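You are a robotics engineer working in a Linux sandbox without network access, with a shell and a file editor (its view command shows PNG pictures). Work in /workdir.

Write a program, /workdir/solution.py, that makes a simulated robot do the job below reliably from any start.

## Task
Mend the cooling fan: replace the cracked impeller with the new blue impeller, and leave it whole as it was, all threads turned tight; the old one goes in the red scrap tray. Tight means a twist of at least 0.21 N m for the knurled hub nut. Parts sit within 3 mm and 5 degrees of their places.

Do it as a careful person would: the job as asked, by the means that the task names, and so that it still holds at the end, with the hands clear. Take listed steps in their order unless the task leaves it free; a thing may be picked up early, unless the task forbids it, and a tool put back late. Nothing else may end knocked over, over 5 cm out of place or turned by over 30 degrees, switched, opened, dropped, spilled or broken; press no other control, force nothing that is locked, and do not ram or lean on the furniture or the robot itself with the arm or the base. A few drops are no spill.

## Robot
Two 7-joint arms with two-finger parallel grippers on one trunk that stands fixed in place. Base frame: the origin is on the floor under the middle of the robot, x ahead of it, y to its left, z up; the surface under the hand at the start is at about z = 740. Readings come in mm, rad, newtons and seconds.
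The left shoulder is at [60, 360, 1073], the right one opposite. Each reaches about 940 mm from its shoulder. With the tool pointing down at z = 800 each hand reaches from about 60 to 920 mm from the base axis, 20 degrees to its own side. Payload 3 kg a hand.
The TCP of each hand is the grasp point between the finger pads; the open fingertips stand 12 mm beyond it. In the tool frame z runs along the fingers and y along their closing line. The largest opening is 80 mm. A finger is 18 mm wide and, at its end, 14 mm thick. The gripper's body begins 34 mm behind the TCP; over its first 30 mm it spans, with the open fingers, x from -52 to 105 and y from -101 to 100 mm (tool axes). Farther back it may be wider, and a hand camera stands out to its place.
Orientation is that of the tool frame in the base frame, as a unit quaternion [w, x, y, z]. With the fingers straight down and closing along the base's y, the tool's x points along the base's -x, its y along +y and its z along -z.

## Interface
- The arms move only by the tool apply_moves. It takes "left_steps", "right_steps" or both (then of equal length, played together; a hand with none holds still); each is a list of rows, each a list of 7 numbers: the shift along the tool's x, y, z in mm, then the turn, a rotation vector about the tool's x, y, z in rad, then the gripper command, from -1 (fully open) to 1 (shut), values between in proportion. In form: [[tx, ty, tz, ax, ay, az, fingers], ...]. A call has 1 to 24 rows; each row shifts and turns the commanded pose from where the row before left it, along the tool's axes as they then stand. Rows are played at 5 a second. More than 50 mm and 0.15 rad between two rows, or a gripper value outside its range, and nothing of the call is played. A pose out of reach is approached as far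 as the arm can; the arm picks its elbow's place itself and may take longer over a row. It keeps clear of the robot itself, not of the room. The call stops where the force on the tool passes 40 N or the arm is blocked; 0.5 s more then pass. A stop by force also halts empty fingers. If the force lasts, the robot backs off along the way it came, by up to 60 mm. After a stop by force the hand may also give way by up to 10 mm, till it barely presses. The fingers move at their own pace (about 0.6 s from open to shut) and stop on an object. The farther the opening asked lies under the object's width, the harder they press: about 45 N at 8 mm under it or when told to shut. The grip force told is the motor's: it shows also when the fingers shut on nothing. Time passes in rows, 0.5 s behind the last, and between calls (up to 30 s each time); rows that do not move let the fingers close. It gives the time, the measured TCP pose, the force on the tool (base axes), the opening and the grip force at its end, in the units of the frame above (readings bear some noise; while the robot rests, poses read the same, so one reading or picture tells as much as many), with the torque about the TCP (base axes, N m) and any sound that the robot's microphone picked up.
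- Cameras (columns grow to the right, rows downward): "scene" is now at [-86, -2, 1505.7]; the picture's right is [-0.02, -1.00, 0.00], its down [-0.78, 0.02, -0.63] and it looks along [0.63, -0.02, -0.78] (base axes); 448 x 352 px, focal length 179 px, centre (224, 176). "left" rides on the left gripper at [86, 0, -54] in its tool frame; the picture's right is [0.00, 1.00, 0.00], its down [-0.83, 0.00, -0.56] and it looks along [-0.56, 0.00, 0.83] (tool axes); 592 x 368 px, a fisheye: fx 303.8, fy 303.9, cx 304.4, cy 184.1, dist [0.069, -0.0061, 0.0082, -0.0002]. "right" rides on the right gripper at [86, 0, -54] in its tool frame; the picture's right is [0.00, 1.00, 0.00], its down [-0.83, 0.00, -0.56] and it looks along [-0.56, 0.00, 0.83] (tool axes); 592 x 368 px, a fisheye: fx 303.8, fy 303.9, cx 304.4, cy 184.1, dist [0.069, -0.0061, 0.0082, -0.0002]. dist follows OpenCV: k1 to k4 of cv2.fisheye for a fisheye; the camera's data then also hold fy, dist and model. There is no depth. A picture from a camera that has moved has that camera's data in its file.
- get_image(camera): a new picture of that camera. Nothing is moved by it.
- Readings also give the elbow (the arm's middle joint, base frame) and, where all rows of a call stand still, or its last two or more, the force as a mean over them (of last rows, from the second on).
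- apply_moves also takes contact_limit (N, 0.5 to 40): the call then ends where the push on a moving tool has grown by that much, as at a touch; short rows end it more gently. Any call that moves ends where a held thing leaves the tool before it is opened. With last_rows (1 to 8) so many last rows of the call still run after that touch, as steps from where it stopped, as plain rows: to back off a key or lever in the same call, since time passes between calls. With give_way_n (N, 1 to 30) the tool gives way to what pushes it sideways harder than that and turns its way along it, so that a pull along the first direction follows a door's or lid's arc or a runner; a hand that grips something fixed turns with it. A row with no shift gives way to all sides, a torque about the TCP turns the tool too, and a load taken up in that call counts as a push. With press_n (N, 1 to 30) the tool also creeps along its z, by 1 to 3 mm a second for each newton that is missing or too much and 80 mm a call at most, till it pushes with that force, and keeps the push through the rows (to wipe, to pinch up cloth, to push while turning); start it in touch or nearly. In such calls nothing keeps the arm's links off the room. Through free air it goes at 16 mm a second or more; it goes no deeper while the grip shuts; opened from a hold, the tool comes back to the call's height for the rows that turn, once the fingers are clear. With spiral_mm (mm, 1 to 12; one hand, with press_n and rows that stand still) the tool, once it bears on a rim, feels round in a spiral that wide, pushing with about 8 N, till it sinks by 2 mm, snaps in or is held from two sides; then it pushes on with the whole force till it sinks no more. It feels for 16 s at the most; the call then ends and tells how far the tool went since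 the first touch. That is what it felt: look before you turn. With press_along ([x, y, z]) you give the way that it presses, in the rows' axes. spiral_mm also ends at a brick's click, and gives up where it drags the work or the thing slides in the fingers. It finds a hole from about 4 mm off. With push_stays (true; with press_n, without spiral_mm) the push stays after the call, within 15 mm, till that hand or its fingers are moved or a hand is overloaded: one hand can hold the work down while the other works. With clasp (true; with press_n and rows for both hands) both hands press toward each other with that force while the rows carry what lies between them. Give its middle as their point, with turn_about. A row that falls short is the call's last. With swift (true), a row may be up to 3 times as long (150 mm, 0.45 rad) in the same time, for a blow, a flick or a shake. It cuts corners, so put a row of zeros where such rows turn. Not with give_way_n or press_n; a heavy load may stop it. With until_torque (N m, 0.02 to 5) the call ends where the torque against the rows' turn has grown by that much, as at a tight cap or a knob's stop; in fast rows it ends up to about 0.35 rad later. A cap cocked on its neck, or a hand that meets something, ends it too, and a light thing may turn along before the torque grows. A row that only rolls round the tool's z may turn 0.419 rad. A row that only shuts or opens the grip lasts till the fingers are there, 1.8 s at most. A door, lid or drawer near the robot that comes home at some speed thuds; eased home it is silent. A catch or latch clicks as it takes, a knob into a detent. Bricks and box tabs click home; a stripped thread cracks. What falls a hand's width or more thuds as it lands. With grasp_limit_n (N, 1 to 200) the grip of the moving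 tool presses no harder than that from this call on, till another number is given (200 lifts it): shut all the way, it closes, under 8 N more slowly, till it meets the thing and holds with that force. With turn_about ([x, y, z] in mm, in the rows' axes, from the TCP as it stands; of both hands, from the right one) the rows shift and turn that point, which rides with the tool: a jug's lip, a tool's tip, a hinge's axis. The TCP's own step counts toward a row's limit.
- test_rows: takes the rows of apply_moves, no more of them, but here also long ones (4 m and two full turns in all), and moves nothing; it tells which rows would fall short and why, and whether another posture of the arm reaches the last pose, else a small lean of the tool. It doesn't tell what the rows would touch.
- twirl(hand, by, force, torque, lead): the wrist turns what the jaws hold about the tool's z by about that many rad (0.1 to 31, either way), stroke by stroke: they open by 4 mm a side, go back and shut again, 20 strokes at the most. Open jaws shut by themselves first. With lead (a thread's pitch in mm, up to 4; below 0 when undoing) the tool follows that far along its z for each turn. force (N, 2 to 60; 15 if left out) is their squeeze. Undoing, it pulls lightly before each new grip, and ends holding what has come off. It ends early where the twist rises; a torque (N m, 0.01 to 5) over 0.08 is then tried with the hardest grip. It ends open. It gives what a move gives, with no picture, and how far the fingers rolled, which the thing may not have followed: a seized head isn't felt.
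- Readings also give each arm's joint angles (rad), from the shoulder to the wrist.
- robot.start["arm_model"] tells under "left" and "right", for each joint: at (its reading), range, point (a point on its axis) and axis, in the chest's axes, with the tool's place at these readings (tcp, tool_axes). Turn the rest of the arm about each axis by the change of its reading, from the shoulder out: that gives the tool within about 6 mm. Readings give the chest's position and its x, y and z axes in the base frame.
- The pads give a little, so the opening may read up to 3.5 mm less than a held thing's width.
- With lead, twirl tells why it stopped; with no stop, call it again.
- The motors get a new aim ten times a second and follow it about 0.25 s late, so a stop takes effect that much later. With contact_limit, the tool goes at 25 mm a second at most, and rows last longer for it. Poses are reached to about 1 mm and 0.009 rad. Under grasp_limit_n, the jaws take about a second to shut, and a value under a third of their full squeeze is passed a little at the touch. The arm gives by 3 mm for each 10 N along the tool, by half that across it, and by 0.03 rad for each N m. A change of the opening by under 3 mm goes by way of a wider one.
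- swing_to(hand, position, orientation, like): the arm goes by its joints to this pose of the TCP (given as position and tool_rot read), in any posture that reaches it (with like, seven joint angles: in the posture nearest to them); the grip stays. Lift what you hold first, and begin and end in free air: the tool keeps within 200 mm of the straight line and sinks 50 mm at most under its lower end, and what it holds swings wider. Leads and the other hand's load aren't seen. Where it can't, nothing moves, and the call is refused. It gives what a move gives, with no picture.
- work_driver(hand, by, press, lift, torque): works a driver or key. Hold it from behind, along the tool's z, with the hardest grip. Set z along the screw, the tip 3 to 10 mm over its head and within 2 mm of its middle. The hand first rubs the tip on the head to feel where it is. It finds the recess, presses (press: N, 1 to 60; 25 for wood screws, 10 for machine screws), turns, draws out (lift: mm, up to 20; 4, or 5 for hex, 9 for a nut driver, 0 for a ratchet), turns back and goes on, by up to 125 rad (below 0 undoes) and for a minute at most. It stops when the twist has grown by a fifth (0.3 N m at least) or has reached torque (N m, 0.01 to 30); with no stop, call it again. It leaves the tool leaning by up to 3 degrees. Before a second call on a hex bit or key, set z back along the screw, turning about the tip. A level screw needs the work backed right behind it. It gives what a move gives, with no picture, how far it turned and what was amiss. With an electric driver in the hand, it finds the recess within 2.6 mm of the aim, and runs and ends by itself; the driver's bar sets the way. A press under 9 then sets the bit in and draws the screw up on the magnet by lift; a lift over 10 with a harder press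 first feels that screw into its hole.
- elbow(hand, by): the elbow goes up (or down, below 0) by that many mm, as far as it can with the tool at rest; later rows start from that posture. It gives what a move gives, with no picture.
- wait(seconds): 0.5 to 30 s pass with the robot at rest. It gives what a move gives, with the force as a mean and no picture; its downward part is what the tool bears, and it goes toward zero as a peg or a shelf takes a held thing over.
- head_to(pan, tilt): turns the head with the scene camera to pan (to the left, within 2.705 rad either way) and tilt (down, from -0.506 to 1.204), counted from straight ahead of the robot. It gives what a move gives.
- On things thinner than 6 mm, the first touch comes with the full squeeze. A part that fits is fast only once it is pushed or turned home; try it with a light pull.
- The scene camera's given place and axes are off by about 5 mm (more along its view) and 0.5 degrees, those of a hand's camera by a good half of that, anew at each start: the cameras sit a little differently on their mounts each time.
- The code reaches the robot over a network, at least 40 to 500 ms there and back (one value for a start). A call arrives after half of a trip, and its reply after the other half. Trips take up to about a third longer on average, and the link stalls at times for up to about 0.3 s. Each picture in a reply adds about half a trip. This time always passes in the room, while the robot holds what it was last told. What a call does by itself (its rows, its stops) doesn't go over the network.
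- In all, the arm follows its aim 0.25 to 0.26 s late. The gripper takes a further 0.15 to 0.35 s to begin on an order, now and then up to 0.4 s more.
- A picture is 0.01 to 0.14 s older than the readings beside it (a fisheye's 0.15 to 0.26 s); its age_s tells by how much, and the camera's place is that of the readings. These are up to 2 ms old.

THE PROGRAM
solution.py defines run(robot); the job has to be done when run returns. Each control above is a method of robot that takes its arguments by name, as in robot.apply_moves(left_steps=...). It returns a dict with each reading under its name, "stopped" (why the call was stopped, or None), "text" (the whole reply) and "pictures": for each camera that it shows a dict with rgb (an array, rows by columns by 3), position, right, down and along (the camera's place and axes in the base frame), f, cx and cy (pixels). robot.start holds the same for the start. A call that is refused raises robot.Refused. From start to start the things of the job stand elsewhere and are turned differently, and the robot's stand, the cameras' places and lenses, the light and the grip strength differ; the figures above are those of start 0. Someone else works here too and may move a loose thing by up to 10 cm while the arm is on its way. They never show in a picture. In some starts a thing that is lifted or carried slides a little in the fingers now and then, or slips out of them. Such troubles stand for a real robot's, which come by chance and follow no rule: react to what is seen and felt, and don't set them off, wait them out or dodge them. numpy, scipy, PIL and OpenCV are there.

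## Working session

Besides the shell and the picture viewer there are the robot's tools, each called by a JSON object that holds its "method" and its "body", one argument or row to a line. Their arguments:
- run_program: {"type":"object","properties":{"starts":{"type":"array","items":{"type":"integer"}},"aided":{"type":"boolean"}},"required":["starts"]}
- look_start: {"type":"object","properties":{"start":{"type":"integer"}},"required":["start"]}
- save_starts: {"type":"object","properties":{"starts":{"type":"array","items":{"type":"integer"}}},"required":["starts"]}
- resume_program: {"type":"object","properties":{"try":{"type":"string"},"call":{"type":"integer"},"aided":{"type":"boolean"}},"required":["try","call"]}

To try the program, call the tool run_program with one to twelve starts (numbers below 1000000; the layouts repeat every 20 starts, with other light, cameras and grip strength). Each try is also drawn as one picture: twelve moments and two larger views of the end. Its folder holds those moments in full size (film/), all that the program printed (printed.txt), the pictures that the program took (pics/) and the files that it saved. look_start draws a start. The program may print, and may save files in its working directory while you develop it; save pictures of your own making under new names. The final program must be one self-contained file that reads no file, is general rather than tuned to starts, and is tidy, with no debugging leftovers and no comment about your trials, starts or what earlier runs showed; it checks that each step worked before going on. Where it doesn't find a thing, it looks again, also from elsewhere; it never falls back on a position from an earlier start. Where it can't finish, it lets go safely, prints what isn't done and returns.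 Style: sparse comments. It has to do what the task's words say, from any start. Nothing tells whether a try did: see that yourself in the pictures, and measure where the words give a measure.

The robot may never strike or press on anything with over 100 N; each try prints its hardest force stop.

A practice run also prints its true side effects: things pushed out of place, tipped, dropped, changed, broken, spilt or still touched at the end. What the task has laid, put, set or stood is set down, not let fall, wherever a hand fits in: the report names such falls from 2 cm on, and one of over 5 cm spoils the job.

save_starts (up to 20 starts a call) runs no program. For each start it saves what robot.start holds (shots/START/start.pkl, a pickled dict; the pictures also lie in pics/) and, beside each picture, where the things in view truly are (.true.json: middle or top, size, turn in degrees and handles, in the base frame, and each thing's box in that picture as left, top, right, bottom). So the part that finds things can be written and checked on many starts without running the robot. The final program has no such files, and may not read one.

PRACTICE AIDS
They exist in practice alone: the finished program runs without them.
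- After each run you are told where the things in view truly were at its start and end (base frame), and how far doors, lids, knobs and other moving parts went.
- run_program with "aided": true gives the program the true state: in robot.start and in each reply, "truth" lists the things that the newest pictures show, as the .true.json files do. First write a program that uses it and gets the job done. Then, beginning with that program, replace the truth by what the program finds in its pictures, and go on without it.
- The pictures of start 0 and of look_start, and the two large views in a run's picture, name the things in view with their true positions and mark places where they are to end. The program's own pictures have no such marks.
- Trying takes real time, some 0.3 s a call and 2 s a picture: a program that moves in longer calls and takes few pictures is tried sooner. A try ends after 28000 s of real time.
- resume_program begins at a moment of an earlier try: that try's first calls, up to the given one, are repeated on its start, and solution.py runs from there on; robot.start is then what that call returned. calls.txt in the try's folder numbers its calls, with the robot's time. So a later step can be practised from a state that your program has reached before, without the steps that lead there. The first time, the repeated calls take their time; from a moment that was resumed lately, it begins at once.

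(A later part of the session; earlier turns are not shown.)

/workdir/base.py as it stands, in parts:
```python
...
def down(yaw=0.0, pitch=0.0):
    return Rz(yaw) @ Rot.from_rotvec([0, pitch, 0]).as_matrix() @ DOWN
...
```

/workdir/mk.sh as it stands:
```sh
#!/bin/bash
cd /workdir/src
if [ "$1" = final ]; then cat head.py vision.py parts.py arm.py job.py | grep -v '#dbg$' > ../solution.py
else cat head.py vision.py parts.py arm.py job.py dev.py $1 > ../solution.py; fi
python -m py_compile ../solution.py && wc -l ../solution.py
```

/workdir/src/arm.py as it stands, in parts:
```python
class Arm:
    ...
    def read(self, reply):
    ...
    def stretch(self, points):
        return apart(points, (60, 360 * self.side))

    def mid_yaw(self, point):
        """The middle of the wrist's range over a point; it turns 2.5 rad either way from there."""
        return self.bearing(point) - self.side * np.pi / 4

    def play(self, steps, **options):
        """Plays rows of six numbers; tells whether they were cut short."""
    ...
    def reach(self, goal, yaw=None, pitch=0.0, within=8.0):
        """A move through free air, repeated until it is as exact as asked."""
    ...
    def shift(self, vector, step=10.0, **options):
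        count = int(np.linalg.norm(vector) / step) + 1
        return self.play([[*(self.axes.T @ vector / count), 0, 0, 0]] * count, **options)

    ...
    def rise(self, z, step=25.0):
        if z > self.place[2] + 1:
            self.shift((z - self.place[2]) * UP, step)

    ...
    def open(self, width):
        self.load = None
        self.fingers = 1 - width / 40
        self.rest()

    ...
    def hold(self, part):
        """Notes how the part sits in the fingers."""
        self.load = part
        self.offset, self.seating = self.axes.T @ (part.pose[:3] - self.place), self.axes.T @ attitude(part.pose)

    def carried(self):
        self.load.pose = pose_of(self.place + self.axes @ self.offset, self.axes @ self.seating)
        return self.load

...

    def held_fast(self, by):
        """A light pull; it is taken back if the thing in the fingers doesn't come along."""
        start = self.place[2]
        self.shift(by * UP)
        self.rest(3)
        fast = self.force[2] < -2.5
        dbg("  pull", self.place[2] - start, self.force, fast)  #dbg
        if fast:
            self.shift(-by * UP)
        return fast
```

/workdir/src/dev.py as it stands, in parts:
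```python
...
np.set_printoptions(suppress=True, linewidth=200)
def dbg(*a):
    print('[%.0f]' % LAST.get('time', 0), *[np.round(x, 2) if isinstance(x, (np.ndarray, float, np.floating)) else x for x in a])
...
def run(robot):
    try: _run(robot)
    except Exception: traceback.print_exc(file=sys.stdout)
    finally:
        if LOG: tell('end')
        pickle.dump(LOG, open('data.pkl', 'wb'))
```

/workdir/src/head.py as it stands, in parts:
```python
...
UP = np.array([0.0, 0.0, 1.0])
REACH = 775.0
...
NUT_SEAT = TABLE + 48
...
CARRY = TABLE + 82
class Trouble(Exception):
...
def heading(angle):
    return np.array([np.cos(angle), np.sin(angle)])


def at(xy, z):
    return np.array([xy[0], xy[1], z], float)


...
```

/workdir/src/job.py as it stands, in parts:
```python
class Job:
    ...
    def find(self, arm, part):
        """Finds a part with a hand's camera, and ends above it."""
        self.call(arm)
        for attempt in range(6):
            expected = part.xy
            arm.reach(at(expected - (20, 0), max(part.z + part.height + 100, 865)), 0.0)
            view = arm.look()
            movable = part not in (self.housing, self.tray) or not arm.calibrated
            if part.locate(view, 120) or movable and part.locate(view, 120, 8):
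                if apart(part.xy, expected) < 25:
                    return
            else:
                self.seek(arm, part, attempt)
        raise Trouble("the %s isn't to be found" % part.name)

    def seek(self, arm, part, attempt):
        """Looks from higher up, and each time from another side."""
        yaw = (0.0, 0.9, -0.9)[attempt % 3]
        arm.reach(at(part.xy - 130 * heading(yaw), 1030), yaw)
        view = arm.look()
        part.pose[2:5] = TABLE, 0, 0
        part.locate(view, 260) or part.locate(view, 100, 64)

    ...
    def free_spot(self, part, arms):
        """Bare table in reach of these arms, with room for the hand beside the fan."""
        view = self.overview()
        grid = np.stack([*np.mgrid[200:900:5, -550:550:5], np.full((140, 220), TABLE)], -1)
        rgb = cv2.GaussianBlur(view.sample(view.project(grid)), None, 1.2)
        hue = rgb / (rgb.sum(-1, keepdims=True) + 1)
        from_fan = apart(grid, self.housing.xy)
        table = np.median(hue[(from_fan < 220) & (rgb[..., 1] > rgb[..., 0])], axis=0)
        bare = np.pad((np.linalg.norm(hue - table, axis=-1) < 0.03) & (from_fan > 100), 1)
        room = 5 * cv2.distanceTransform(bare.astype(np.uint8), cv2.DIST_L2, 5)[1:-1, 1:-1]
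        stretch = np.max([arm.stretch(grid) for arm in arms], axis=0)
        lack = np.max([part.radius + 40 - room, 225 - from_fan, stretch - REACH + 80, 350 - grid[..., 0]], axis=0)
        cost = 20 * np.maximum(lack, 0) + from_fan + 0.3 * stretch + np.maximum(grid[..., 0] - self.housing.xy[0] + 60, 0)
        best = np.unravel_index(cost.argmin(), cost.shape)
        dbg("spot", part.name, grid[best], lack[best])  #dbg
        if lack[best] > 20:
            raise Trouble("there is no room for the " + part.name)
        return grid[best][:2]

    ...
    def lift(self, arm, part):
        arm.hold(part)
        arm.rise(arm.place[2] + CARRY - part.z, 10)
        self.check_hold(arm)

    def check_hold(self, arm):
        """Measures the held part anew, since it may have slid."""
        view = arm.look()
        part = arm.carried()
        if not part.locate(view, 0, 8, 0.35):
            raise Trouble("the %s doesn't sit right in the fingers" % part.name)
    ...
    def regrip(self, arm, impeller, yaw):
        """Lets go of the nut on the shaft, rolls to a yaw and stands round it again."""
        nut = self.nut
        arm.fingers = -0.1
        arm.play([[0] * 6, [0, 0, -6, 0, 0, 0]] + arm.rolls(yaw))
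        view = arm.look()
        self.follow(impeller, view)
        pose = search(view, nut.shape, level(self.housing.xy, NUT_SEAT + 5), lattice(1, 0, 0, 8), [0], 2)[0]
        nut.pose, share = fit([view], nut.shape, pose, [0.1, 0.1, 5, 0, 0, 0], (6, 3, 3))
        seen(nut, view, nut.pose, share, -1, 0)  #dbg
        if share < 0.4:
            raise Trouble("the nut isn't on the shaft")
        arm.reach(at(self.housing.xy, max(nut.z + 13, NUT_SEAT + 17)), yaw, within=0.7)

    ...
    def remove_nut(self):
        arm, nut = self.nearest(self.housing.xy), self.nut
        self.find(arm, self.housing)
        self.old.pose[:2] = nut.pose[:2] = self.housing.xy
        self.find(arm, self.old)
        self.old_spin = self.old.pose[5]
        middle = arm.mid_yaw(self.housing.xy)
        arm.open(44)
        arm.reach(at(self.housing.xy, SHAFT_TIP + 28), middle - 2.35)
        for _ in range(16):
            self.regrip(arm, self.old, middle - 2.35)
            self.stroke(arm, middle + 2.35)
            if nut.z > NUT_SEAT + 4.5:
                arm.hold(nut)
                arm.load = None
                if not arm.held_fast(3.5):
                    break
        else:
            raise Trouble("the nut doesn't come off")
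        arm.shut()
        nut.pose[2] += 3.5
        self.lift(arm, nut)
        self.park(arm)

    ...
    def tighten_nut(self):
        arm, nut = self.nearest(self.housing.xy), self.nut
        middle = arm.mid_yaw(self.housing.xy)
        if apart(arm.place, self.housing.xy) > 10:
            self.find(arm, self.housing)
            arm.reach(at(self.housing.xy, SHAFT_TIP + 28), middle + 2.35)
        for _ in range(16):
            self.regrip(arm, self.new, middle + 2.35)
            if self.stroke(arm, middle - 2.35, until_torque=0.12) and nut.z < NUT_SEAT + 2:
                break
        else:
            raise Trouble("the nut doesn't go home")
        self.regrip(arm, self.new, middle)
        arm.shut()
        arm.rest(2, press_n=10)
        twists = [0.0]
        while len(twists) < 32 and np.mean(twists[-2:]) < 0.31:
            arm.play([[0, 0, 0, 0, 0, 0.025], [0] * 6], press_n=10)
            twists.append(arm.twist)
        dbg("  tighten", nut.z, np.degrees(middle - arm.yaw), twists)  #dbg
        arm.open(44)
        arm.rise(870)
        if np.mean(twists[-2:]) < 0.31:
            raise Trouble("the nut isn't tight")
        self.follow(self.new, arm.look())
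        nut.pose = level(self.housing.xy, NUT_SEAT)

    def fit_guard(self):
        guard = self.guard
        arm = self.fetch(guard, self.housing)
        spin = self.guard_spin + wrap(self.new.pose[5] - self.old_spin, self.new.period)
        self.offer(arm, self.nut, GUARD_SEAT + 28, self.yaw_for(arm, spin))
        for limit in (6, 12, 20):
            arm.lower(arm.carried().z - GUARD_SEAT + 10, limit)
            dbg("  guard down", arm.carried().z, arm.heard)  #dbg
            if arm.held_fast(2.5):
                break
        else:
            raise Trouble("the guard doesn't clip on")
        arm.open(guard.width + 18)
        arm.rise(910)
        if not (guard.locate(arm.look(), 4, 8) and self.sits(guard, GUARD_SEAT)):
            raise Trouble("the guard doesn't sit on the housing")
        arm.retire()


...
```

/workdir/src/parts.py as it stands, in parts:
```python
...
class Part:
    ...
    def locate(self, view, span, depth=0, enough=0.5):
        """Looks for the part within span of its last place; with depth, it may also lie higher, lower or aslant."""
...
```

```bash
cd /workdir; for s in 14 19 2 7; do echo "--- $s"; grep -v "seen" runs/026_start$s/printed.txt | cut -c1-190 | head -75; done
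```

```text
--- 14
===== find the fan
[29] calibrated right [-0.83  1.28 -0.84 -0.   -0.   -0.  ] 0.85
[29] state: housing [747, -117, 770] -74 t0; new [763, 113, 756] -180 t0; nut [747, -117, 795] -74 t0; guard [747, -117, 808] -74 t0; old [748, -117, 772] -74 t0; tray [610, -348, 754] -86 t
===== take the guard off
[38] holder at 170.0 32.35
[65]   holder False 107.19 761.9
[66]   holder False 98.95 757.5
[68]   holder True 93.96 756.2
[69]   unclip 825.4 [ 1.6 -0.7  0. ] 35.1
[70]   unclip 825.4 [ 0.7  0.8 -3.4] 35.1
[71]   unclip 825.9 [-0.4 -0.2 -7.5] 35.1
   ## right 71.4 [ 748.8 -116.7  831.6] heard: pop
[71]   unclip 831.6 [ 0.8 -0.2 -0.9] 35.1
[86]   hold guard [-1.31 -0.06 36.06] [  0.06   0.18 -14.03]
[87] spot guard [ 515. -130.  740.] -2.94
[95]   put guard 0.44
[98] state: housing [748, -117, 770] -74 t0; new [763, 113, 756] -180 t0; nut [748, -117, 795] -74 t0; guard [748, -117, 841] -74 t0; old [748, -117, 772] -74 t0; tray [610, -348, 754] -86 t
===== undo the hub nut
[120]   stroke 787.84 False [ 748.  -117.7  805.5] 27.1 -0.05 -0.07
[131]   stroke 788.74 False [ 747.8 -117.5  805.8] 27.2 0.04 -0.07
[142]   stroke 789.67 False [ 747.9 -117.3  805.6] 26.7 0.02 -0.31
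[153]   stroke 790.53 False [ 747.4 -117.5  806.3] 26.7 0.02 -0.31
[165]   stroke 791.55 False [ 746.7 -117.7  805.2] 27.0 0.02 -0.07
[176]   stroke 792.54 False [ 746.7 -117.6  806.4] 26.8 -0.04 -0.18
[178]   pull 0.0 [ 2.22 -0.81 -0.09] False
[181]   hold nut [-0.08  0.05 13.17] [-0.35  0.84 -0.  ]
[182] spot nut [560.  10. 740.] -1.21
[185]   put nut 72.83
While trying to undo the hub nut: something is in the way under the nut
[185] MISHAP 23: housing [560, 8, 789] -106 t1; new [763, 113, 756] -180 t0; nut [561, 8, 820] 62 t1; guard [514, -131, 758] -86 t0; old [560, 8, 791] -106 t1; tray [610, -348, 754] -86 t0
[187] spot nut [ 470. -265.  740.] 0.06
[191]   put nut 77.93
[199] state: housing [560, 9, 798] -106 t1; new [763, 113, 756] -180 t0; nut [560, 9, 829] 62 t1; guard [514, -131, 758] -86 t0; old [560, 9, 800] -106 t1; tray [610, -348, 754] -86 t0
===== undo the hub nut
While trying to undo the hub nut: the housing isn't to be found
[249] MISHAP 37: housing [473, -259, 790] -131 t15; new [763, 113, 756] -180 t0; nut [474, -251, 820] 37 t15; guard [383, -320, 758] -72 t0; old [474, -258, 792] -131 t15
[257] state: housing [473, -259, 790] -131 t15; new [763, 113, 756] -180 t0; nut [474, -251, 820] 37 t15; guard [383, -320, 758] -72 t0; old [474, -258, 792] -131 t15
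===== undo the hub nut
While trying to undo the hub nut: the housing isn't to be found
[309] MISHAP 50: housing [473, -259, 790] -131 t15; new [763, 113, 756] -180 t0; nut [474, -251, 820] 37 t15; guard [383, -320, 758] -72 t0; old [474, -258, 792] -131 t15
Not done: undo the hub nut, put the cracked impeller in the tray, put the blue impeller on the shaft, start the hub nut, tighten the hub nut, clip the guard on
[317] end: housing [473, -259, 790] -131 t15; new [763, 113, 756] -180 t0; nut [474, -251, 820] 37 t15; guard [383, -320, 758] -72 t0; old [474, -258, 792] -131 t15
--- 19
===== find the fan
[28] calibrated left [-0.25 -3.16 -1.38 -0.01  0.01 -0.  ] 0.87
[28] state: housing [758, 94, 770] -72 t0; new [685, 325, 756] 145 t0; nut [758, 94, 795] -72 t0; guard [758, 94, 808] -72 t0; old [758, 94, 772] -72 t0; tray [732, -189, 754] -67 t0
===== take the guard off
[37] holder at 175.0 34.97
[63]   holder False 103.45 758.6
[63]   holder False 100.31 756.7
[65]   holder True 93.61 758.2
[67]   unclip 825.9 [ 0.2  0.4 -1.5] 34.8
[67]   unclip 825.9 [ 1.  -1.9 -4.1] 34.8
[68]   unclip 826.3 [ 0.5 -0.1 -8.6] 34.8
   ## left 68.9 [758.8  93.6 832. ] heard: pop
[69]   unclip 832.0 [ 0.6  0.7 -1. ] 34.8
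[83]   hold guard [-0.61 -0.04 36.24] [ -0.07   0.12 -11.45]
[83] spot guard [535. 150. 740.] -0.89
[91]   put guard 0.26
[94] state: housing [759, 94, 770] -72 t0; new [685, 325, 756] 145 t0; nut [759, 94, 795] -72 t0; guard [758, 93, 840] -72 t0; old [759, 94, 772] -72 t0; tray [732, -189, 754] -67 t0
===== undo the hub nut
[119]   stroke 787.5 False [758.7  93.5 805.6] 26.6 0.01 0.18
[130]   stroke 788.94 False [758.4  94.  806.2] 26.7 -0.04 0.18
[142]   stroke 789.8 False [758.6  94.9 805.4] 26.8 0.0 0.18
[152]   stroke 790.69 False [758.9  95.1 805.9] 26.7 0.0 0.18
[163]   stroke 791.8 False [758.6  96.3 805.9] 26.9 0.02 -0.55
[174]   stroke 792.63 False [757.9  95.3 806.4] 27.0 0.03 -0.14
[176]   pull 0.0 [2.34 0.2  0.  ] False
[179]   hold nut [ 0.15 -0.07 12.52] [ 0.39  0.03 -0.  ]
[180] spot nut [545.  15. 740.] -1.0
[184]   put nut 74.38
While trying to undo the hub nut: something is in the way under the nut
[184] MISHAP 22: housing [545, 15, 790] -134 t0; new [685, 325, 756] 145 t0; nut [545, 15, 821] 50 t0; guard [535, 151, 758] -42 t0; old [545, 15, 792] -134 t0; tray [732, -189, 754] -67 t0
[186] spot nut [545. 190. 740.] 0.06
[189]   put nut 74.98
[194] state: housing [545, 15, 798] -134 t0; new [685, 325, 756] 145 t0; nut [545, 15, 829] 50 t0; guard [535, 151, 758] -42 t0; old [545, 15, 801] -134 t0; tray [732, -189, 754] -67 t0
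===== undo the hub nut
While trying to undo the hub nut: the nut isn't on the shaft
[222] MISHAP 31: housing [547, 189, 781] -133 t8; new [687, 326, 756] 143 t0; nut [548, 185, 812] 49 t8; guard [532, 295, 758] -47 t0; old [547, 189, 784] -133 t8; tray [732, -189, 754] -67 
[231] state: housing [547, 189, 781] -133 t8; new [687, 326, 756] 143 t0; nut [548, 185, 812] 49 t8; guard [532, 295, 758] -47 t0; old [547, 189, 784] -133 t8; tray [732, -189, 754] -67 t0
===== undo the hub nut
While trying to undo the hub nut: the nut isn't on the shaft
[252] MISHAP 37: housing [547, 189, 781] -133 t8; new [687, 326, 756] 143 t0; nut [548, 185, 812] 49 t8; guard [532, 295, 758] -47 t0; old [547, 189, 784] -133 t8; tray [732, -189, 754] -67 
Not done: undo the hub nut, put the cracked impeller in the tray, put the blue impeller on the shaft, start the hub nut, tighten the hub nut, clip the guard on
[262] end: housing [547, 189, 781] -133 t8; new [687, 326, 756] 143 t0; nut [548, 185, 812] 49 t8; guard [532, 295, 758] -47 t0; old [547, 189, 784] -133 t8; tray [732, -189, 754] -67 t0
--- 2
===== find the fan
[28] calibrated right [-1.5   2.63  2.58 -0.    0.   -0.01] 0.86
[58] calibrated left [-3.12 -0.41 -5.    0.    0.   -0.  ] 0.75
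[58] state: housing [640, 127, 770] -87 t0; new [597, 376, 756] -12 t0; nut [640, 127, 795] -87 t0; guard [640, 127, 808] -87 t0; old [640, 127, 772] -87 t0; tray [644, -137, 754] -115 t0
===== take the guard off
[67] holder at 175.0 34.97
[93]   holder False 103.67 761.0
[94]   holder False 99.98 756.5
[95]   holder True 93.74 757.6
[97]   unclip 824.9 [ 1.8 -0.8 -3.9] 34.9
[97]   unclip 825.0 [ 0.6 -0.6 -6.7] 34.9
   ## left 98.2 [640.8 126.5 829. ] heard: pop
[98]   unclip 829.0 [-0.1 -0.7 -0.6] 34.9
[113]   hold guard [-0.76 -0.03 35.52] [ -0.13   0.22 -27.1 ]
[113] spot guard [420. 190. 740.] -0.89
[122]   put guard 0.08
[126] state: housing [640, 126, 770] -87 t0; new [597, 376, 756] -12 t0; nut [640, 126, 795] -87 t0; guard [639, 126, 841] -87 t0; old [640, 126, 772] -87 t0; tray [644, -137, 754] -115 t0
===== undo the hub nut
[152]   stroke 787.69 False [640.3 126.7 805.4] 26.8 0.0 0.03
[164]   stroke 788.59 False [640.3 127.1 805.8] 26.5 -0.03 -0.13
[175]   stroke 789.49 False [640.7 127.2 805.8] 27.0 0.02 -0.13
[187]   stroke 790.47 False [640.4 127.4 805.5] 26.8 -0.01 0.12
[199]   stroke 791.59 False [640.4 127.3 805.5] 26.5 -0.03 0.03
[210]   stroke 792.44 False [640.5 128.  806.5] 26.6 -0.01 0.28
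[222]   stroke 793.25 False [640.6 127.8 806.8] 26.8 0.05 -0.13
[224]   pull -0.1 [-0.66 -0.96 -2.62] True
[235]   stroke 794.25 False [639.3 128.3 808.6] 26.7 0.04 0.03
[237]   pull 0.0 [ 2.13  0.28 -0.2 ] False
[240]   hold nut [ 0.11 -0.1  13.17] [ 0.45 -0.15 -0.  ]
[241] spot nut [430.  40. 740.] -1.0
[245]   put nut 74.63
While trying to undo the hub nut: something is in the way under the nut
[245] MISHAP 31: housing [429, 42, 788] -154 t1; new [597, 376, 756] -12 t0; nut [429, 41, 821] -166 t1; guard [421, 190, 758] -58 t0; old [429, 42, 791] -154 t1; tray [644, -137, 754] -115 
[248] spot nut [485. 315. 740.] 0.06
[251]   put nut 75.83
[256] state: housing [430, 43, 796] -154 t1; new [597, 376, 756] -12 t0; nut [430, 42, 828] -166 t1; guard [421, 190, 758] -58 t0; old [430, 42, 798] -154 t1; tray [644, -137, 754] -115 t0
===== undo the hub nut
   ## left 302.0 [484.1 314.8 819.6] stopped in row 1 (left hand): the force on the tool passed its limit at 40 N (the readings are from after the stop); the commanded pose is now the measur
[310]   stroke 802.87 False [483.  316.  819.9] 27.0 -0.02 -0.12
[312]   pull 2.7 [0.01 2.18 0.48] False
[315]   hold nut [ 2.48 -0.15  4.88] [1.14 0.09 0.  ]
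[315] spot nut [350. 495. 740.] 0.0
[322]   put nut 7.41
[325] state: housing [482, 314, 789] -154 t2; new [596, 375, 758] -11 t4; nut [483, 311, 840] 102 t1; guard [378, 318, 758] -52 t0; old [482, 314, 791] 7 t2; tray [644, -137, 754] -115 t0
===== put the cracked impeller in the tray
[340]   hold cracked impeller [ 1.17 -0.04 32.25] [0.95 1.57 6.65]
[340] spot cracked impeller [375. 115. 740.] -1.0
[348]   put cracked impeller 1.16
[373]   hold cracked impeller [-1.2   0.32 33.4 ] [ 0.58 -0.82  7.1 ]
[381]   put cracked impeller 0.41
[386] state: housing [482, 312, 789] -154 t2; new [596, 375, 758] -11 t4; nut [351, 497, 747] 85 t0; guard [378, 318, 758] -52 t0; old [644, -137, 760] 7 t0; tray [644, -137, 754] -115 t0
===== put the blue impeller on the shaft
[407]   hold blue impeller [-2.94  1.25 33.81] [  3.36  -5.01 -10.79]
[415]   hold blue impeller [-4.59  1.26 33.85] [ -2.74  -4.15 -82.17]
While trying to put the blue impeller on the shaft: the fan isn't where it was
[415] MISHAP 61: housing [344, 316, 823] -171 t24; new [481, 311, 827] -82 t4; nut [351, 497, 747] 85 t0; guard [261, 347, 758] -51 t0; old [644, -137, 760] 7 t0; tray [644, -137, 754] -115 
[418] spot blue impeller [380. 110. 740.] -1.12
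[426]   put blue impeller 7.15
[432] state: housing [339, 316, 828] -170 t29; new [481, 311, 838] -82 t4; nut [351, 497, 747] 85 t0; guard [261, 347, 758] -51 t0; old [644, -137, 760] 7 t0; tray [644, -137, 754] -115 t0
===== put the blue impeller on the shaft
   ## left 441.3 [286.2 254.4 921.8] left hand out of reach, approached as far as the arm can: row 5 (row 5: joint 2, 4 at its end (1 is at the shoulder); short by 29.0 mm and 0.0 rad)
   ## left 442.1 [285.4 252.2 918.9] left hand out of reach, approached as far as the arm can: row 1 (row 1: joint 2, 4 at its end (1 is at the shoulder); short by 28.0 mm and 0.017 rad)
   ## left 442.8 [284.3 249.  916.1] left hand out of reach, approached as far as the arm can: row 1 (row 1: joint 2, 4 at its end (1 is at the shoulder); short by 22.0 mm and 0.017 rad)
   ## left 443.6 [283.3 247.2 914.2] left hand out of reach, approached as far as the arm can: row 1 (row 1: joint 2, 4 at its end (1 is at the shoulder); short by 22.0 mm and 0.017 rad)
   ## left 444.4 [282.1 244.7 912. ] left hand out of reach, approached as far as the arm can: row 1 (row 1: joint 2, 4 at its end (1 is at the shoulder); short by 17.0 mm and 0.017 rad)
While trying to put the blue impeller on the shaft: the left hand can't get to [272. 240. 899.]
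[444] MISHAP 65: housing [288, 241, 781] 119 t8; new [380, 108, 756] -82 t0; nut [351, 497, 747] 85 t0; guard [256, 356, 758] -51 t0; old [644, -137, 760] 7 t0; tray [644, -137, 754] -115 t0
Not done: put the blue impeller on the shaft, start the hub nut, tighten the hub nut, clip the guard on
[449] end: housing [288, 241, 781] 119 t8; new [380, 108, 756] -82 t0; nut [351, 497, 747] 85 t0; guard [256, 356, 758] -51 t0; old [644, -137, 760] 7 t0; tray [644, -137, 754] -115 t0
--- 7
===== find the fan
[29] calibrated left [ 1.33 -1.43  2.16 -0.    0.   -0.  ] 0.87
[60] calibrated right [-0.75 -1.89 -3.89 -0.    0.   -0.  ] 0.87
[60] state: housing [617, -36, 770] -91 t0; new [479, 182, 756] -78 t0; nut [617, -36, 795] -91 t0; guard [617, -36, 808] -91 t0; old [617, -36, 772] -91 t0; tray [504, -273, 754] -99 t0
===== take the guard off
[70] holder at 175.0 30.2
[97]   holder False 103.37 761.1
[98]   holder False 100.64 756.7
[99]   holder True 94.21 756.7
[101]   unclip 824.8 [ 0.9  1.1 -1.6] 35.2
[102]   unclip 824.8 [ 1.1 -0.6 -7.1] 35.2
   ## right 102.6 [617.8 -35.3 829.4] heard: pop
[103]   unclip 829.4 [-0.2  0.2 -0.7] 35.2
[118]   hold guard [-0.04 -0.05 35.27] [  0.01   0.14 -30.52]
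[118] spot guard [385. -45. 740.] -2.86
[126]   put guard 0.33
[128] state: housing [618, -36, 770] -90 t0; new [479, 182, 756] -78 t0; nut [618, -36, 795] -90 t0; guard [617, -36, 841] -90 t0; old [618, -36, 772] -90 t0; tray [504, -273, 754] -99 t0
===== undo the hub nut
[149]   stroke 787.7 False [616.6 -36.6 805.1] 27.1 0.02 -0.25
[159]   stroke 788.89 False [615.8 -36.5 804.8] 27.3 0.01 -0.25
[170]   stroke 789.61 False [615.1 -36.3 806.1] 27.3 0.02 0.22
[181]   stroke 790.83 False [614.4 -37.  806. ] 27.3 0.01 -0.0
[194]   stroke 791.67 False [614.5 -36.7 805.7] 27.4 -0.03 -0.25
[205]   stroke 792.64 False [614.  -37.  806.2] 26.8 0.04 -0.14
[207]   pull 0.0 [ 0.14  0.43 -2.94] True
[219]   stroke 793.54 False [613.7 -37.  807.5] 26.8 -0.03 -0.36
[221]   pull -0.1 [ 0.53  0.2  -3.13] True
[233]   stroke 794.48 False [612.8 -36.3 808.1] 26.8 -0.03 -0.25
[235]   pull 0.1 [ 0.29  0.51 -2.88] True
[247]   stroke 795.28 False [612.1 -36.8 808.4] 26.9 0.0 -0.25
[249]   pull 0.7 [-0.01  0.14 -0.33] False
[252]   hold nut [-0.34 -0.06 12.79] [-0.17  0.5   0.  ]
[253] spot nut [ 355. -195.  740.] -1.0
[261]   put nut 0.21
[264] state: housing [612, -37, 770] -89 t0; new [479, 182, 756] -78 t0; nut [612, -38, 829] 163 t0; guard [385, -46, 758] -90 t0; old [612, -37, 772] -89 t0; tray [504, -273, 754] -99 t0
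===== put the cracked impeller in the tray
[292]   hold cracked impeller [-0.34  0.03 33.58] [  0.07  -1.29 -17.55]
[300]   put cracked impeller 0.22
[305] state: housing [612, -37, 770] -89 t0; new [479, 182, 756] -78 t0; nut [355, -196, 747] 114 t0; guard [385, -46, 758] -90 t0; old [504, -272, 760] -89 t0; tray [504, -273, 754] -99 t0
===== put the blue impeller on the shaft
[322]   hold blue impeller [-0.28 -0.03 33.84] [ 0.08 -1.38 -6.68]
[328]   hold blue impeller [-0.12 -0.03 33.61] [ 1.51 -1.02 53.1 ]
[328]   offer [ 0.78 -0.1 ]
[330]   hold blue impeller [-0.11 -0.   33.61] [ 1.51 -1.   53.11]
[330]   offer [-0.21  0.02]
[338]   seated 756.29
[341] state: housing [612, -37, 770] -89 t0; new [611, -37, 772] -19 t0; nut [355, -196, 747] 114 t0; guard [385, -46, 758] -90 t0; old [504, -272, 760] -89 t0; tray [504, -273, 754] -99 t0
===== start the hub nut
[358]   hold nut [-0.82 -0.17 15.97] [ -0.52  -1.3  -48.88]
[369]   hold nut [-0.58 -0.09 15.92] [ -0.19   0.85 160.91]
[369]   offer [0.71 0.02]
[374]   hold nut [-0.33 -0.1  15.79] [ -0.12   0.72 161.39]
[374]   offer [ 0.03 -0.58]
[379]   hold nut [-0.48 -0.11 15.87] [ -0.49   0.84 161.38]
[379]   offer [-0.28 -0.77]
[381]   hold nut [-0.36 -0.1  15.8 ] [ -0.03   0.71 160.92]
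[381]   offer [-0.12  0.29]
[384]   nut touch 795.7
[388]   stroke 795.7 False [610.7 -36.2 810.2] 27.1 -0.02 0.13
[390]   pull 0.1 [-0.57 -0.01 -5.54] True
[391] state: housing [612, -37, 770] -89 t0; new [611, -37, 772] -19 t0; nut [611, -37, 818] -37 t0; guard [385, -46, 758] -90 t0; old [504, -272, 760] -89 t0; tray [504, -273, 754] -99 t0
===== tighten the hub nut
[403]   stroke 794.24 False [610.5 -39.1 805.8] 27.3 -0.04 -0.08
[416]   stroke 793.52 False [609.6 -39.  805.4] 27.7 -0.04 0.02
[427]   stroke 792.34 False [608.4 -39.  804.2] 27.3 -0.01 -0.18
[438]   stroke 791.48 False [607.3 -39.6 803.5] 27.3 0.0 -0.08
[449]   stroke 790.75 False [606.3 -40.2 803.3] 27.5 0.01 0.18
[459]   stroke 789.53 False [605.2 -39.4 803.8] 27.4 -0.05 0.18
[471]   stroke 788.67 False [604.3 -39.7 803.9] 27.2 0.05 0.02
   ## right 480.0 [604.4 -39.4 805.1] stopped in row 3 (right hand): the torque grew by the amount asked; the commanded pose is now the measured one
[480]   stroke 787.65 True [604.4 -39.4 805.1] 27.3 0.06 256.39
[508]   tighten 787.73 30.98 [0.0, 0.09, 0.04, 0.13, 0.08, 0.12, 0.12, 0.16, 0.12, 0.08, 0.12, 0.09, 0.02, 0.06, 0.11, 0.16, 0.18, 0.22, 0.21, 0.22, 0.21, 0.29, 0.36]
[512] state: housing [604, -39, 770] -90 t0; new [603, -39, 772] -19 t0; nut [604, -39, 795] -59 t0; guard [385, -46, 758] -90 t0; old [504, -272, 760] -89 t0; tray [504, -273, 754] -99 t0
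===== clip the guard on
[530]   hold guard [-0.7   0.08 35.34] [  0.12  -0.15 -30.39]
```

```bash
cd /workdir; tail -30 runs/026_start14/calls.txt | cut -c1-260; grep -n "" runs/026_start14/calls.txt | sed -n '118,135p' | cut -c1-300
```

```text
182 271.2 s apply_moves
183 271.9 s apply_moves
184 272.0 s get_image
185 277.4 s apply_moves
186 278.2 s apply_moves
187 278.2 s get_image
188 280.5 s apply_moves
189 281.3 s apply_moves
190 281.3 s get_image
191 286.5 s apply_moves
192 287.3 s apply_moves
193 287.3 s get_image
194 289.8 s apply_moves
195 291.3 s apply_moves
196 291.3 s get_image
197 295.9 s apply_moves
198 296.6 s apply_moves
199 296.7 s get_image
200 298.8 s apply_moves
201 299.6 s apply_moves
202 299.6 s get_image
203 305.0 s apply_moves
204 305.8 s apply_moves
205 305.8 s get_image
206 308.0 s apply_moves
207 308.7 s apply_moves
208 308.8 s get_image
209 313.4 s wait
210 313.5 s get_image
211 316.7 s apply_moves
118:118 181.0 s apply_moves
119:119 181.1 s get_image
120:120 181.9 s apply_moves
121:121 181.9 s get_image
122:122 183.7 s apply_moves
123:123 185.0 s apply_moves
124:124 186.5 s wait
125:125 186.6 s get_image
126:126 187.3 s apply_moves
127:127 187.6 s get_image
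128:128 190.0 s apply_moves
129:129 191.2 s apply_moves
130:130 192.1 s apply_moves
131:131 193.2 s apply_moves
132:132 194.3 s apply_moves
133:133 198.9 s apply_moves
134:134 202.6 s apply_moves
135:135 204.1 s apply_moves
```

```bash
cd /workdir; python - <<'EOF'
s=open('src/arm.py').read()
s=s[:s.index('    def held_fast')]+'''    def held_fast(self):
        """A light pull, which grows until the thing in the fingers comes along or clearly holds."""
        start = self.place[2]
        for _ in range(14):
            self.play([[0, 0, -1, 0, 0, 0], [0] * 6, [0] * 6])
            dbg("  pull", self.place[2] - start, self.force)  #dbg
            if self.force[2] < -4:
                break
            if self.place[2] > start + 2.5:
                return False
        self.shift(-1.5 * UP)
        return True
'''
s=s.replace('''    def mid_yaw(''','''    def near(self, xy):
        """The nearest place over which the hand can point down."""
        shoulder = np.array([60, 360 * self.side])
        return shoulder + (xy - shoulder) * np.clip(self.stretch(xy), 300, REACH + 15) / self.stretch(xy)

    def mid_yaw(''')
open('src/arm.py','w').write(s)
s=open('src/job.py').read()
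s=s.replace('''            if nut.z > NUT_SEAT + 4.5:
                arm.hold(nut)
                arm.load = None
                if not arm.held_fast(3.5):
                    break
''','''            depth = arm.place[2] - nut.z
            if nut.z > NUT_SEAT + 6 and not arm.held_fast():
                break
''').replace("        nut.pose[2] += 3.5\n","        nut.pose[2] = arm.place[2] - depth + 1\n")
s=s.replace("held_fast(3.5)","held_fast()").replace("held_fast(2.5)","held_fast()")
s=s.replace('''        arm.hold(part)
        arm.rise(arm.place[2] + CARRY - part.z, 10)
''','''        arm.hold(part)
        arm.play([[*arm.axes[2] * 4, 0, 0, 0]] * 2 + [[0] * 6] * 2)
        dbg("  weight", arm.force)  #dbg
        if arm.force[2] < -4:
            arm.load = None
            arm.shift(-8 * UP, 2)
            raise Trouble("the %s is stuck" % part.name)
        arm.rise(arm.place[2] + CARRY - arm.carried().z, 10)
''')
s=s.replace("arm.reach(at(expected - (20, 0), max","arm.reach(at(arm.near(expected - (20, 0)), max").replace("arm.reach(at(part.xy - 130 * heading(yaw), 1030), yaw)","arm.reach(at(arm.near(part.xy - 130 * heading(yaw)), 1030), yaw)")
s=s.replace("        part.locate(view, 260) or part.locate(view, 100, 64)","        part.locate(view, 260) or part.width and part.locate(view, 100, 64)")
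s=s.replace("NUT_SEAT + 17)","NUT_SEAT + 18)").replace('dbg("  tighten", nut.z,','dbg("  tighten", nut.z, arm.place,')
s=s.replace("350 - grid[..., 0]]","350 - grid[..., 0],\n                       *(340 - arm.stretch(grid) for arm in arms)]")
open('src/job.py','w').write(s)
s=open('src/dev.py').read()
s=s.replace("def dbg(*a):","import builtins\nOUT = open('log.txt', 'w')\ndef print(*a, **k):\n    builtins.print(*a, file=OUT, flush=True)\n    if str(a[0]).startswith(('While', 'Not done', 'The fan is', 'Traceback')): builtins.print('[%.0f]' % LAST.get('time', 0), *a)\ndef dbg(*a):")
s=s.replace("traceback.print_exc(file=sys.stdout)","print(traceback.format_exc())")
open('src/dev.py','w').write(s)
EOF
./mk.sh
```

```text
922 ../solution.py
```

{"method": "run_program", "body": {
  "starts": [0,1,2,4,5,6,8,9,10,13,14,19],
  "aided": true
}}

```text
start 0: the program ran to its end; ended at 372 s after 215 calls; force stops 0; side effects: none; picture: runs/027_start0/film.png
truly, at the start (base frame, mm): fan housing middle [479.0, 3.0, 770.0], turned -108.0 degrees; blue impeller middle [591.0, 336.0, 756.0], turned -85.0 degrees; knurled hub nut middle [479.0, 3.0, 795.0], turned -108.0 degrees; finger guard middle [479.0, 3.0, 808.0], turned -108.0 degrees; cracked impeller middle [479.0, 3.0, 772.0], turned -108.0 degrees; red scrap tray top [592.0, -272.0, 744.0], turned -99.0 degrees; red scrap tray middle [592.0, -272.0, 754.0], turned -99.0 degrees; leaflet middle [851.0, 12.0, 873.0], turned -80.0 degrees
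truly, at the end (base frame, mm): fan housing middle [474.0, 5.0, 770.0], turned -105.0 degrees; blue impeller middle [591.0, 336.0, 756.0], turned -85.0 degrees; knurled hub nut middle [354.0, -185.0, 747.0], turned 83.0 degrees; finger guard middle [369.0, 210.0, 758.0], turned -79.0 degrees; cracked impeller middle [474.0, 5.0, 772.0], turned -105.0 degrees; red scrap tray top [592.0, -272.0, 744.0], turned -99.0 degrees; red scrap tray middle [592.0, -272.0, 754.0], turned -99.0 degrees
[292] While trying to undo the hub nut: something is in the way under the nut
[331] While trying to undo the hub nut: the nut isn't on the shaft
[360] While trying to undo the hub nut: the nut isn't on the shaft
[372] Not done: undo the hub nut, put the cracked impeller in the tray, put the blue impeller on the shaft, start the hub nut, tighten the hub nut, clip the guard on

start 1: the program ran to its end; ended at 608 s after 366 calls; force stops 0; side effects: none; picture: runs/027_start1/film.png
truly, at the start (base frame, mm): fan housing middle [540.0, 53.0, 770.0], turned -112.0 degrees; blue impeller middle [723.0, 278.0, 756.0], turned 86.0 degrees; knurled hub nut middle [540.0, 53.0, 795.0], turned -112.0 degrees; finger guard middle [540.0, 53.0, 808.0], turned -112.0 degrees; cracked impeller middle [540.0, 52.0, 772.0], turned -112.0 degrees; red scrap tray top [670.0, -254.0, 744.0], turned -91.0 degrees; red scrap tray middle [670.0, -254.0, 754.0], turned -91.0 degrees; leaflet middle [887.0, -74.0, 873.0], turned -90.0 degrees
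truly, at the end (base frame, mm): fan housing middle [533.0, 56.0, 770.0], turned -109.0 degrees; blue impeller middle [533.0, 56.0, 772.0], turned 33.0 degrees; knurled hub nut middle [533.0, 56.0, 795.0], turned -148.0 degrees; finger guard middle [533.0, 56.0, 808.0], turned -171.0 degrees; cracked impeller middle [670.0, -253.0, 760.0], turned -110.0 degrees; red scrap tray top [670.0, -254.0, 744.0], turned -91.0 degrees; red scrap tray middle [670.0, -254.0, 754.0], turned -91.0 degrees
[608] The fan is mended.

start 2: the program ran to its end; ended at 571 s after 416 calls; force stops 0; side effects: none; picture: runs/027_start2/film.png
truly, at the start (base frame, mm): fan housing middle [640.0, 127.0, 770.0], turned -87.0 degrees; blue impeller middle [597.0, 376.0, 756.0], turned -12.0 degrees; knurled hub nut middle [640.0, 127.0, 795.0], turned -87.0 degrees; finger guard middle [640.0, 127.0, 808.0], turned -87.0 degrees; cracked impeller middle [640.0, 127.0, 772.0], turned -87.0 degrees; red scrap tray top [644.0, -137.0, 744.0], turned -115.0 degrees; red scrap tray middle [644.0, -137.0, 754.0], turned -115.0 degrees; leaflet middle [923.0, 128.0, 873.0], turned -90.0 degrees
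truly, at the end (base frame, mm): fan housing middle [635.0, 128.0, 770.0], turned -89.0 degrees; blue impeller middle [635.0, 128.0, 772.0], turned -90.0 degrees; knurled hub nut middle [635.0, 128.0, 795.0], turned 134.0 degrees; finger guard middle [635.0, 128.0, 808.0], turned -98.0 degrees; cracked impeller middle [644.0, -137.0, 760.0], turned -86.0 degrees; red scrap tray top [644.0, -137.0, 744.0], turned -115.0 degrees; red scrap tray middle [644.0, -137.0, 754.0], turned -115.0 degrees
[571] The fan is mended.

start 4: the program ran to its end; ended at 675 s after 396 calls; force stops 0; side effects: none; picture: runs/027_start4/film.png
truly, at the start (base frame, mm): fan housing middle [685.0, -63.0, 770.0], turned -88.0 degrees; blue impeller middle [558.0, 190.0, 756.0], turned 23.0 degrees; knurled hub nut middle [685.0, -63.0, 795.0], turned -88.0 degrees; finger guard middle [685.0, -63.0, 808.0], turned -88.0 degrees; cracked impeller middle [685.0, -63.0, 772.0], turned -88.0 degrees; red scrap tray top [611.0, -308.0, 744.0], turned -89.0 degrees; red scrap tray middle [611.0, -308.0, 754.0], turned -89.0 degrees; leaflet middle [961.0, 44.0, 873.0], turned -87.0 degrees
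truly, at the end (base frame, mm): fan housing middle [684.0, -64.0, 770.0], turned -87.0 degrees; blue impeller middle [684.0, -64.0, 772.0], turned 127.0 degrees; knurled hub nut middle [684.0, -64.0, 795.0], turned -31.0 degrees; finger guard middle [684.0, -64.0, 808.0], turned -29.0 degrees; cracked impeller middle [610.0, -307.0, 760.0], turned -86.0 degrees; red scrap tray top [611.0, -308.0, 744.0], turned -89.0 degrees; red scrap tray middle [611.0, -308.0, 754.0], turned -89.0 degrees
[674] The fan is mended.

start 5: the program ran to its end; ended at 496 s after 282 calls; force stops 0; side effects: none; picture: runs/027_start5/film.png
truly, at the start (base frame, mm): fan housing middle [660.0, 49.0, 770.0], turned -103.0 degrees; blue impeller middle [691.0, 275.0, 756.0], turned -95.0 degrees; knurled hub nut middle [660.0, 49.0, 795.0], turned -103.0 degrees; finger guard middle [660.0, 49.0, 808.0], turned -103.0 degrees; cracked impeller middle [660.0, 49.0, 772.0], turned -103.0 degrees; red scrap tray top [631.0, -271.0, 744.0], turned -111.0 degrees; red scrap tray middle [631.0, -271.0, 754.0], turned -111.0 degrees; leaflet middle [908.0, -5.0, 873.0], turned -92.0 degrees
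truly, at the end (base frame, mm): fan housing middle [662.0, 58.0, 770.0], turned -102.0 degrees; blue impeller middle [691.0, 275.0, 756.0], turned -95.0 degrees; knurled hub nut middle [515.0, 230.0, 747.0], turned 129.0 degrees; finger guard middle [441.0, 109.0, 758.0], turned -82.0 degrees; cracked impeller middle [665.0, -79.0, 780.0], turned -114.0 degrees; red scrap tray top [631.0, -271.0, 744.0], turned -111.0 degrees; red scrap tray middle [631.0, -271.0, 754.0], turned -111.0 degrees
[323] While trying to put the cracked impeller in the tray: the cracked impeller slipped out of the right hand
[404] While trying to put the cracked impeller in the tray: the cracked impeller isn't to be found
[487] While trying to put the cracked impeller in the tray: the cracked impeller isn't to be found
[496] Not done: put the cracked impeller in the tray, put the blue impeller on the shaft, start the hub nut, tighten the hub nut, clip the guard on

start 6: the program ran to its end; ended at 588 s after 411 calls; force stops 0; side effects: none; picture: runs/027_start6/film.png
truly, at the start (base frame, mm): fan housing middle [613.0, 59.0, 770.0], turned -89.0 degrees; blue impeller middle [677.0, 285.0, 756.0], turned 143.0 degrees; knurled hub nut middle [613.0, 59.0, 795.0], turned -89.0 degrees; finger guard middle [613.0, 59.0, 808.0], turned -89.0 degrees; cracked impeller middle [613.0, 59.0, 772.0], turned -89.0 degrees; red scrap tray top [618.0, -231.0, 744.0], turned -68.0 degrees; red scrap tray middle [618.0, -231.0, 754.0], turned -68.0 degrees
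truly, at the end (base frame, mm): fan housing middle [605.0, 64.0, 770.0], turned -94.0 degrees; blue impeller middle [605.0, 64.0, 772.0], turned 52.0 degrees; knurled hub nut middle [605.0, 64.0, 795.0], turned 114.0 degrees; finger guard middle [605.0, 64.0, 808.0], turned -154.0 degrees; cracked impeller middle [618.0, -231.0, 760.0], turned -85.0 degrees; red scrap tray top [618.0, -231.0, 744.0], turned -68.0 degrees; red scrap tray middle [618.0, -231.0, 754.0], turned -68.0 degrees
[588] The fan is mended.

start 8: the program ran to its end; ended at 616 s after 428 calls; force stops 0; side effects: none; picture: runs/027_start8/film.png
truly, at the start (base frame, mm): fan housing middle [499.0, 31.0, 770.0], turned -56.0 degrees; blue impeller middle [561.0, 265.0, 756.0], turned 178.0 degrees; knurled hub nut middle [499.0, 31.0, 795.0], turned -56.0 degrees; finger guard middle [499.0, 31.0, 808.0], turned -56.0 degrees; cracked impeller middle [499.0, 31.0, 772.0], turned -56.0 degrees; red scrap tray top [556.0, -217.0, 744.0], turned -102.0 degrees; red scrap tray middle [556.0, -217.0, 754.0], turned -102.0 degrees; leaflet middle [824.0, 77.0, 873.0], turned -88.0 degrees
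truly, at the end (base frame, mm): fan housing middle [495.0, 35.0, 770.0], turned -56.0 degrees; blue impeller middle [496.0, 35.0, 772.0], turned 86.0 degrees; knurled hub nut middle [495.0, 35.0, 795.0], turned -98.0 degrees; finger guard middle [495.0, 35.0, 808.0], turned -118.0 degrees; cracked impeller middle [555.0, -217.0, 760.0], turned -54.0 degrees; red scrap tray top [556.0, -217.0, 744.0], turned -102.0 degrees; red scrap tray middle [556.0, -217.0, 754.0], turned -102.0 degrees
[282] While trying to put the cracked impeller in the tray: the cracked impeller doesn't sit right in the fingers
[311] While trying to put the cracked impeller in the tray: the cracked impeller isn't under the hand
[616] The fan is mended.

start 9: the program ran to its end; ended at 539 s after 354 calls; force stops 0; side effects: none; picture: runs/027_start9/film.png
truly, at the start (base frame, mm): fan housing middle [654.0, 33.0, 770.0], turned -109.0 degrees; blue impeller middle [582.0, 276.0, 756.0], turned -39.0 degrees; knurled hub nut middle [654.0, 33.0, 795.0], turned -109.0 degrees; finger guard middle [654.0, 33.0, 808.0], turned -109.0 degrees; cracked impeller middle [654.0, 33.0, 772.0], turned -109.0 degrees; red scrap tray top [547.0, -220.0, 744.0], turned -115.0 degrees; red scrap tray middle [547.0, -220.0, 754.0], turned -115.0 degrees
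truly, at the end (base frame, mm): fan housing middle [652.0, 38.0, 770.0], turned -108.0 degrees; blue impeller middle [652.0, 39.0, 772.0], turned -104.0 degrees; knurled hub nut middle [652.0, 38.0, 795.0], turned -130.0 degrees; finger guard middle [652.0, 38.0, 808.0], turned -161.0 degrees; cracked impeller middle [547.0, -220.0, 760.0], turned -108.0 degrees; red scrap tray top [547.0, -220.0, 744.0], turned -115.0 degrees; red scrap tray middle [547.0, -220.0, 754.0], turned -115.0 degrees
[539] The fan is mended.

start 10: the program ran to its end; ended at 674 s after 423 calls; force stops 0; side effects: none; picture: runs/027_start10/film.png
truly, at the start (base frame, mm): fan housing middle [628.0, 72.0, 770.0], turned -119.0 degrees; blue impeller middle [566.0, 321.0, 756.0], turned 129.0 degrees; knurled hub nut middle [628.0, 72.0, 795.0], turned -119.0 degrees; finger guard middle [628.0, 72.0, 808.0], turned -119.0 degrees; cracked impeller middle [628.0, 72.0, 772.0], turned -119.0 degrees; red scrap tray top [553.0, -215.0, 744.0], turned -52.0 degrees; red scrap tray middle [553.0, -215.0, 754.0], turned -52.0 degrees
truly, at the end (base frame, mm): fan housing middle [621.0, 75.0, 770.0], turned -121.0 degrees; blue impeller middle [621.0, 75.0, 772.0], turned 23.0 degrees; knurled hub nut middle [621.0, 75.0, 795.0], turned 95.0 degrees; finger guard middle [621.0, 75.0, 808.0], turned 179.0 degrees; cracked impeller middle [554.0, -216.0, 760.0], turned -119.0 degrees; red scrap tray top [553.0, -215.0, 744.0], turned -52.0 degrees; red scrap tray middle [553.0, -215.0, 754.0], turned -52.0 degrees
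[674] The fan is mended.

start 13: the program ran to its end; ended at 663 s after 428 calls; force stops 0; side effects: none; picture: runs/027_start13/film.png
truly, at the start (base frame, mm): fan housing middle [612.0, -16.0, 770.0], turned -73.0 degrees; blue impeller middle [400.0, 93.0, 756.0], turned -13.0 degrees; knurled hub nut middle [612.0, -16.0, 795.0], turned -73.0 degrees; finger guard middle [612.0, -16.0, 808.0], turned -73.0 degrees; cracked impeller middle [612.0, -16.0, 772.0], turned -73.0 degrees; red scrap tray top [605.0, -283.0, 744.0], turned -65.0 degrees; red scrap tray middle [605.0, -283.0, 754.0], turned -65.0 degrees; leaflet middle [864.0, 5.0, 873.0], turned -93.0 degrees
truly, at the end (base frame, mm): fan housing middle [610.0, -19.0, 770.0], turned -72.0 degrees; blue impeller middle [610.0, -19.0, 772.0], turned 70.0 degrees; knurled hub nut middle [610.0, -19.0, 795.0], turned -34.0 degrees; finger guard middle [610.0, -19.0, 808.0], turned -16.0 degrees; cracked impeller middle [606.0, -283.0, 760.0], turned -72.0 degrees; red scrap tray top [605.0, -283.0, 744.0], turned -65.0 degrees; red scrap tray middle [605.0, -283.0, 754.0], turned -65.0 degrees
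[98] While trying to take the guard off: the left hand can't get to [403.   7. 900.]
[438] While trying to start the hub nut: the nut doesn't sit right in the fingers
[663] The fan is mended.

start 14: the program ran to its end; ended at 625 s after 453 calls; force stops 0; side effects: none; picture: runs/027_start14/film.png
truly, at the start (base frame, mm): fan housing middle [747.0, -117.0, 770.0], turned -74.0 degrees; blue impeller middle [763.0, 113.0, 756.0], turned -180.0 degrees; knurled hub nut middle [747.0, -117.0, 795.0], turned -74.0 degrees; finger guard middle [747.0, -117.0, 808.0], turned -74.0 degrees; cracked impeller middle [748.0, -117.0, 772.0], turned -74.0 degrees; red scrap tray top [610.0, -348.0, 744.0], turned -86.0 degrees; red scrap tray middle [610.0, -348.0, 754.0], turned -86.0 degrees
truly, at the end (base frame, mm): fan housing middle [748.0, -122.0, 770.0], turned -75.0 degrees; blue impeller middle [748.0, -122.0, 772.0], turned -148.0 degrees; knurled hub nut middle [748.0, -122.0, 795.0], turned -26.0 degrees; finger guard middle [748.0, -122.0, 808.0], turned -16.0 degrees; cracked impeller middle [610.0, -350.0, 760.0], turned -73.0 degrees; red scrap tray top [610.0, -348.0, 744.0], turned -86.0 degrees; red scrap tray middle [610.0, -348.0, 754.0], turned -86.0 degrees
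[354] While trying to put the blue impeller on the shaft: the blue impeller slipped out of the right hand
[625] The fan is mended.

start 19: the program ran to its end; ended at 568 s after 405 calls; force stops 0; side effects: none; picture: runs/027_start19/film.png
truly, at the start (base frame, mm): fan housing middle [758.0, 94.0, 770.0], turned -72.0 degrees; blue impeller middle [685.0, 325.0, 756.0], turned 145.0 degrees; knurled hub nut middle [758.0, 94.0, 795.0], turned -72.0 degrees; finger guard middle [758.0, 94.0, 808.0], turned -72.0 degrees; cracked impeller middle [758.0, 94.0, 772.0], turned -72.0 degrees; red scrap tray top [732.0, -189.0, 744.0], turned -67.0 degrees; red scrap tray middle [732.0, -189.0, 754.0], turned -67.0 degrees
truly, at the end (base frame, mm): fan housing middle [754.0, 96.0, 770.0], turned -73.0 degrees; blue impeller middle [754.0, 97.0, 772.0], turned 71.0 degrees; knurled hub nut middle [754.0, 96.0, 795.0], turned -89.0 degrees; finger guard middle [754.0, 96.0, 808.0], turned -133.0 degrees; cracked impeller middle [728.0, -191.0, 760.0], turned -78.0 degrees; red scrap tray top [732.0, -189.0, 744.0], turned -67.0 degrees; red scrap tray middle [732.0, -189.0, 754.0], turned -67.0 degrees
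[568] The fan is mended.
```

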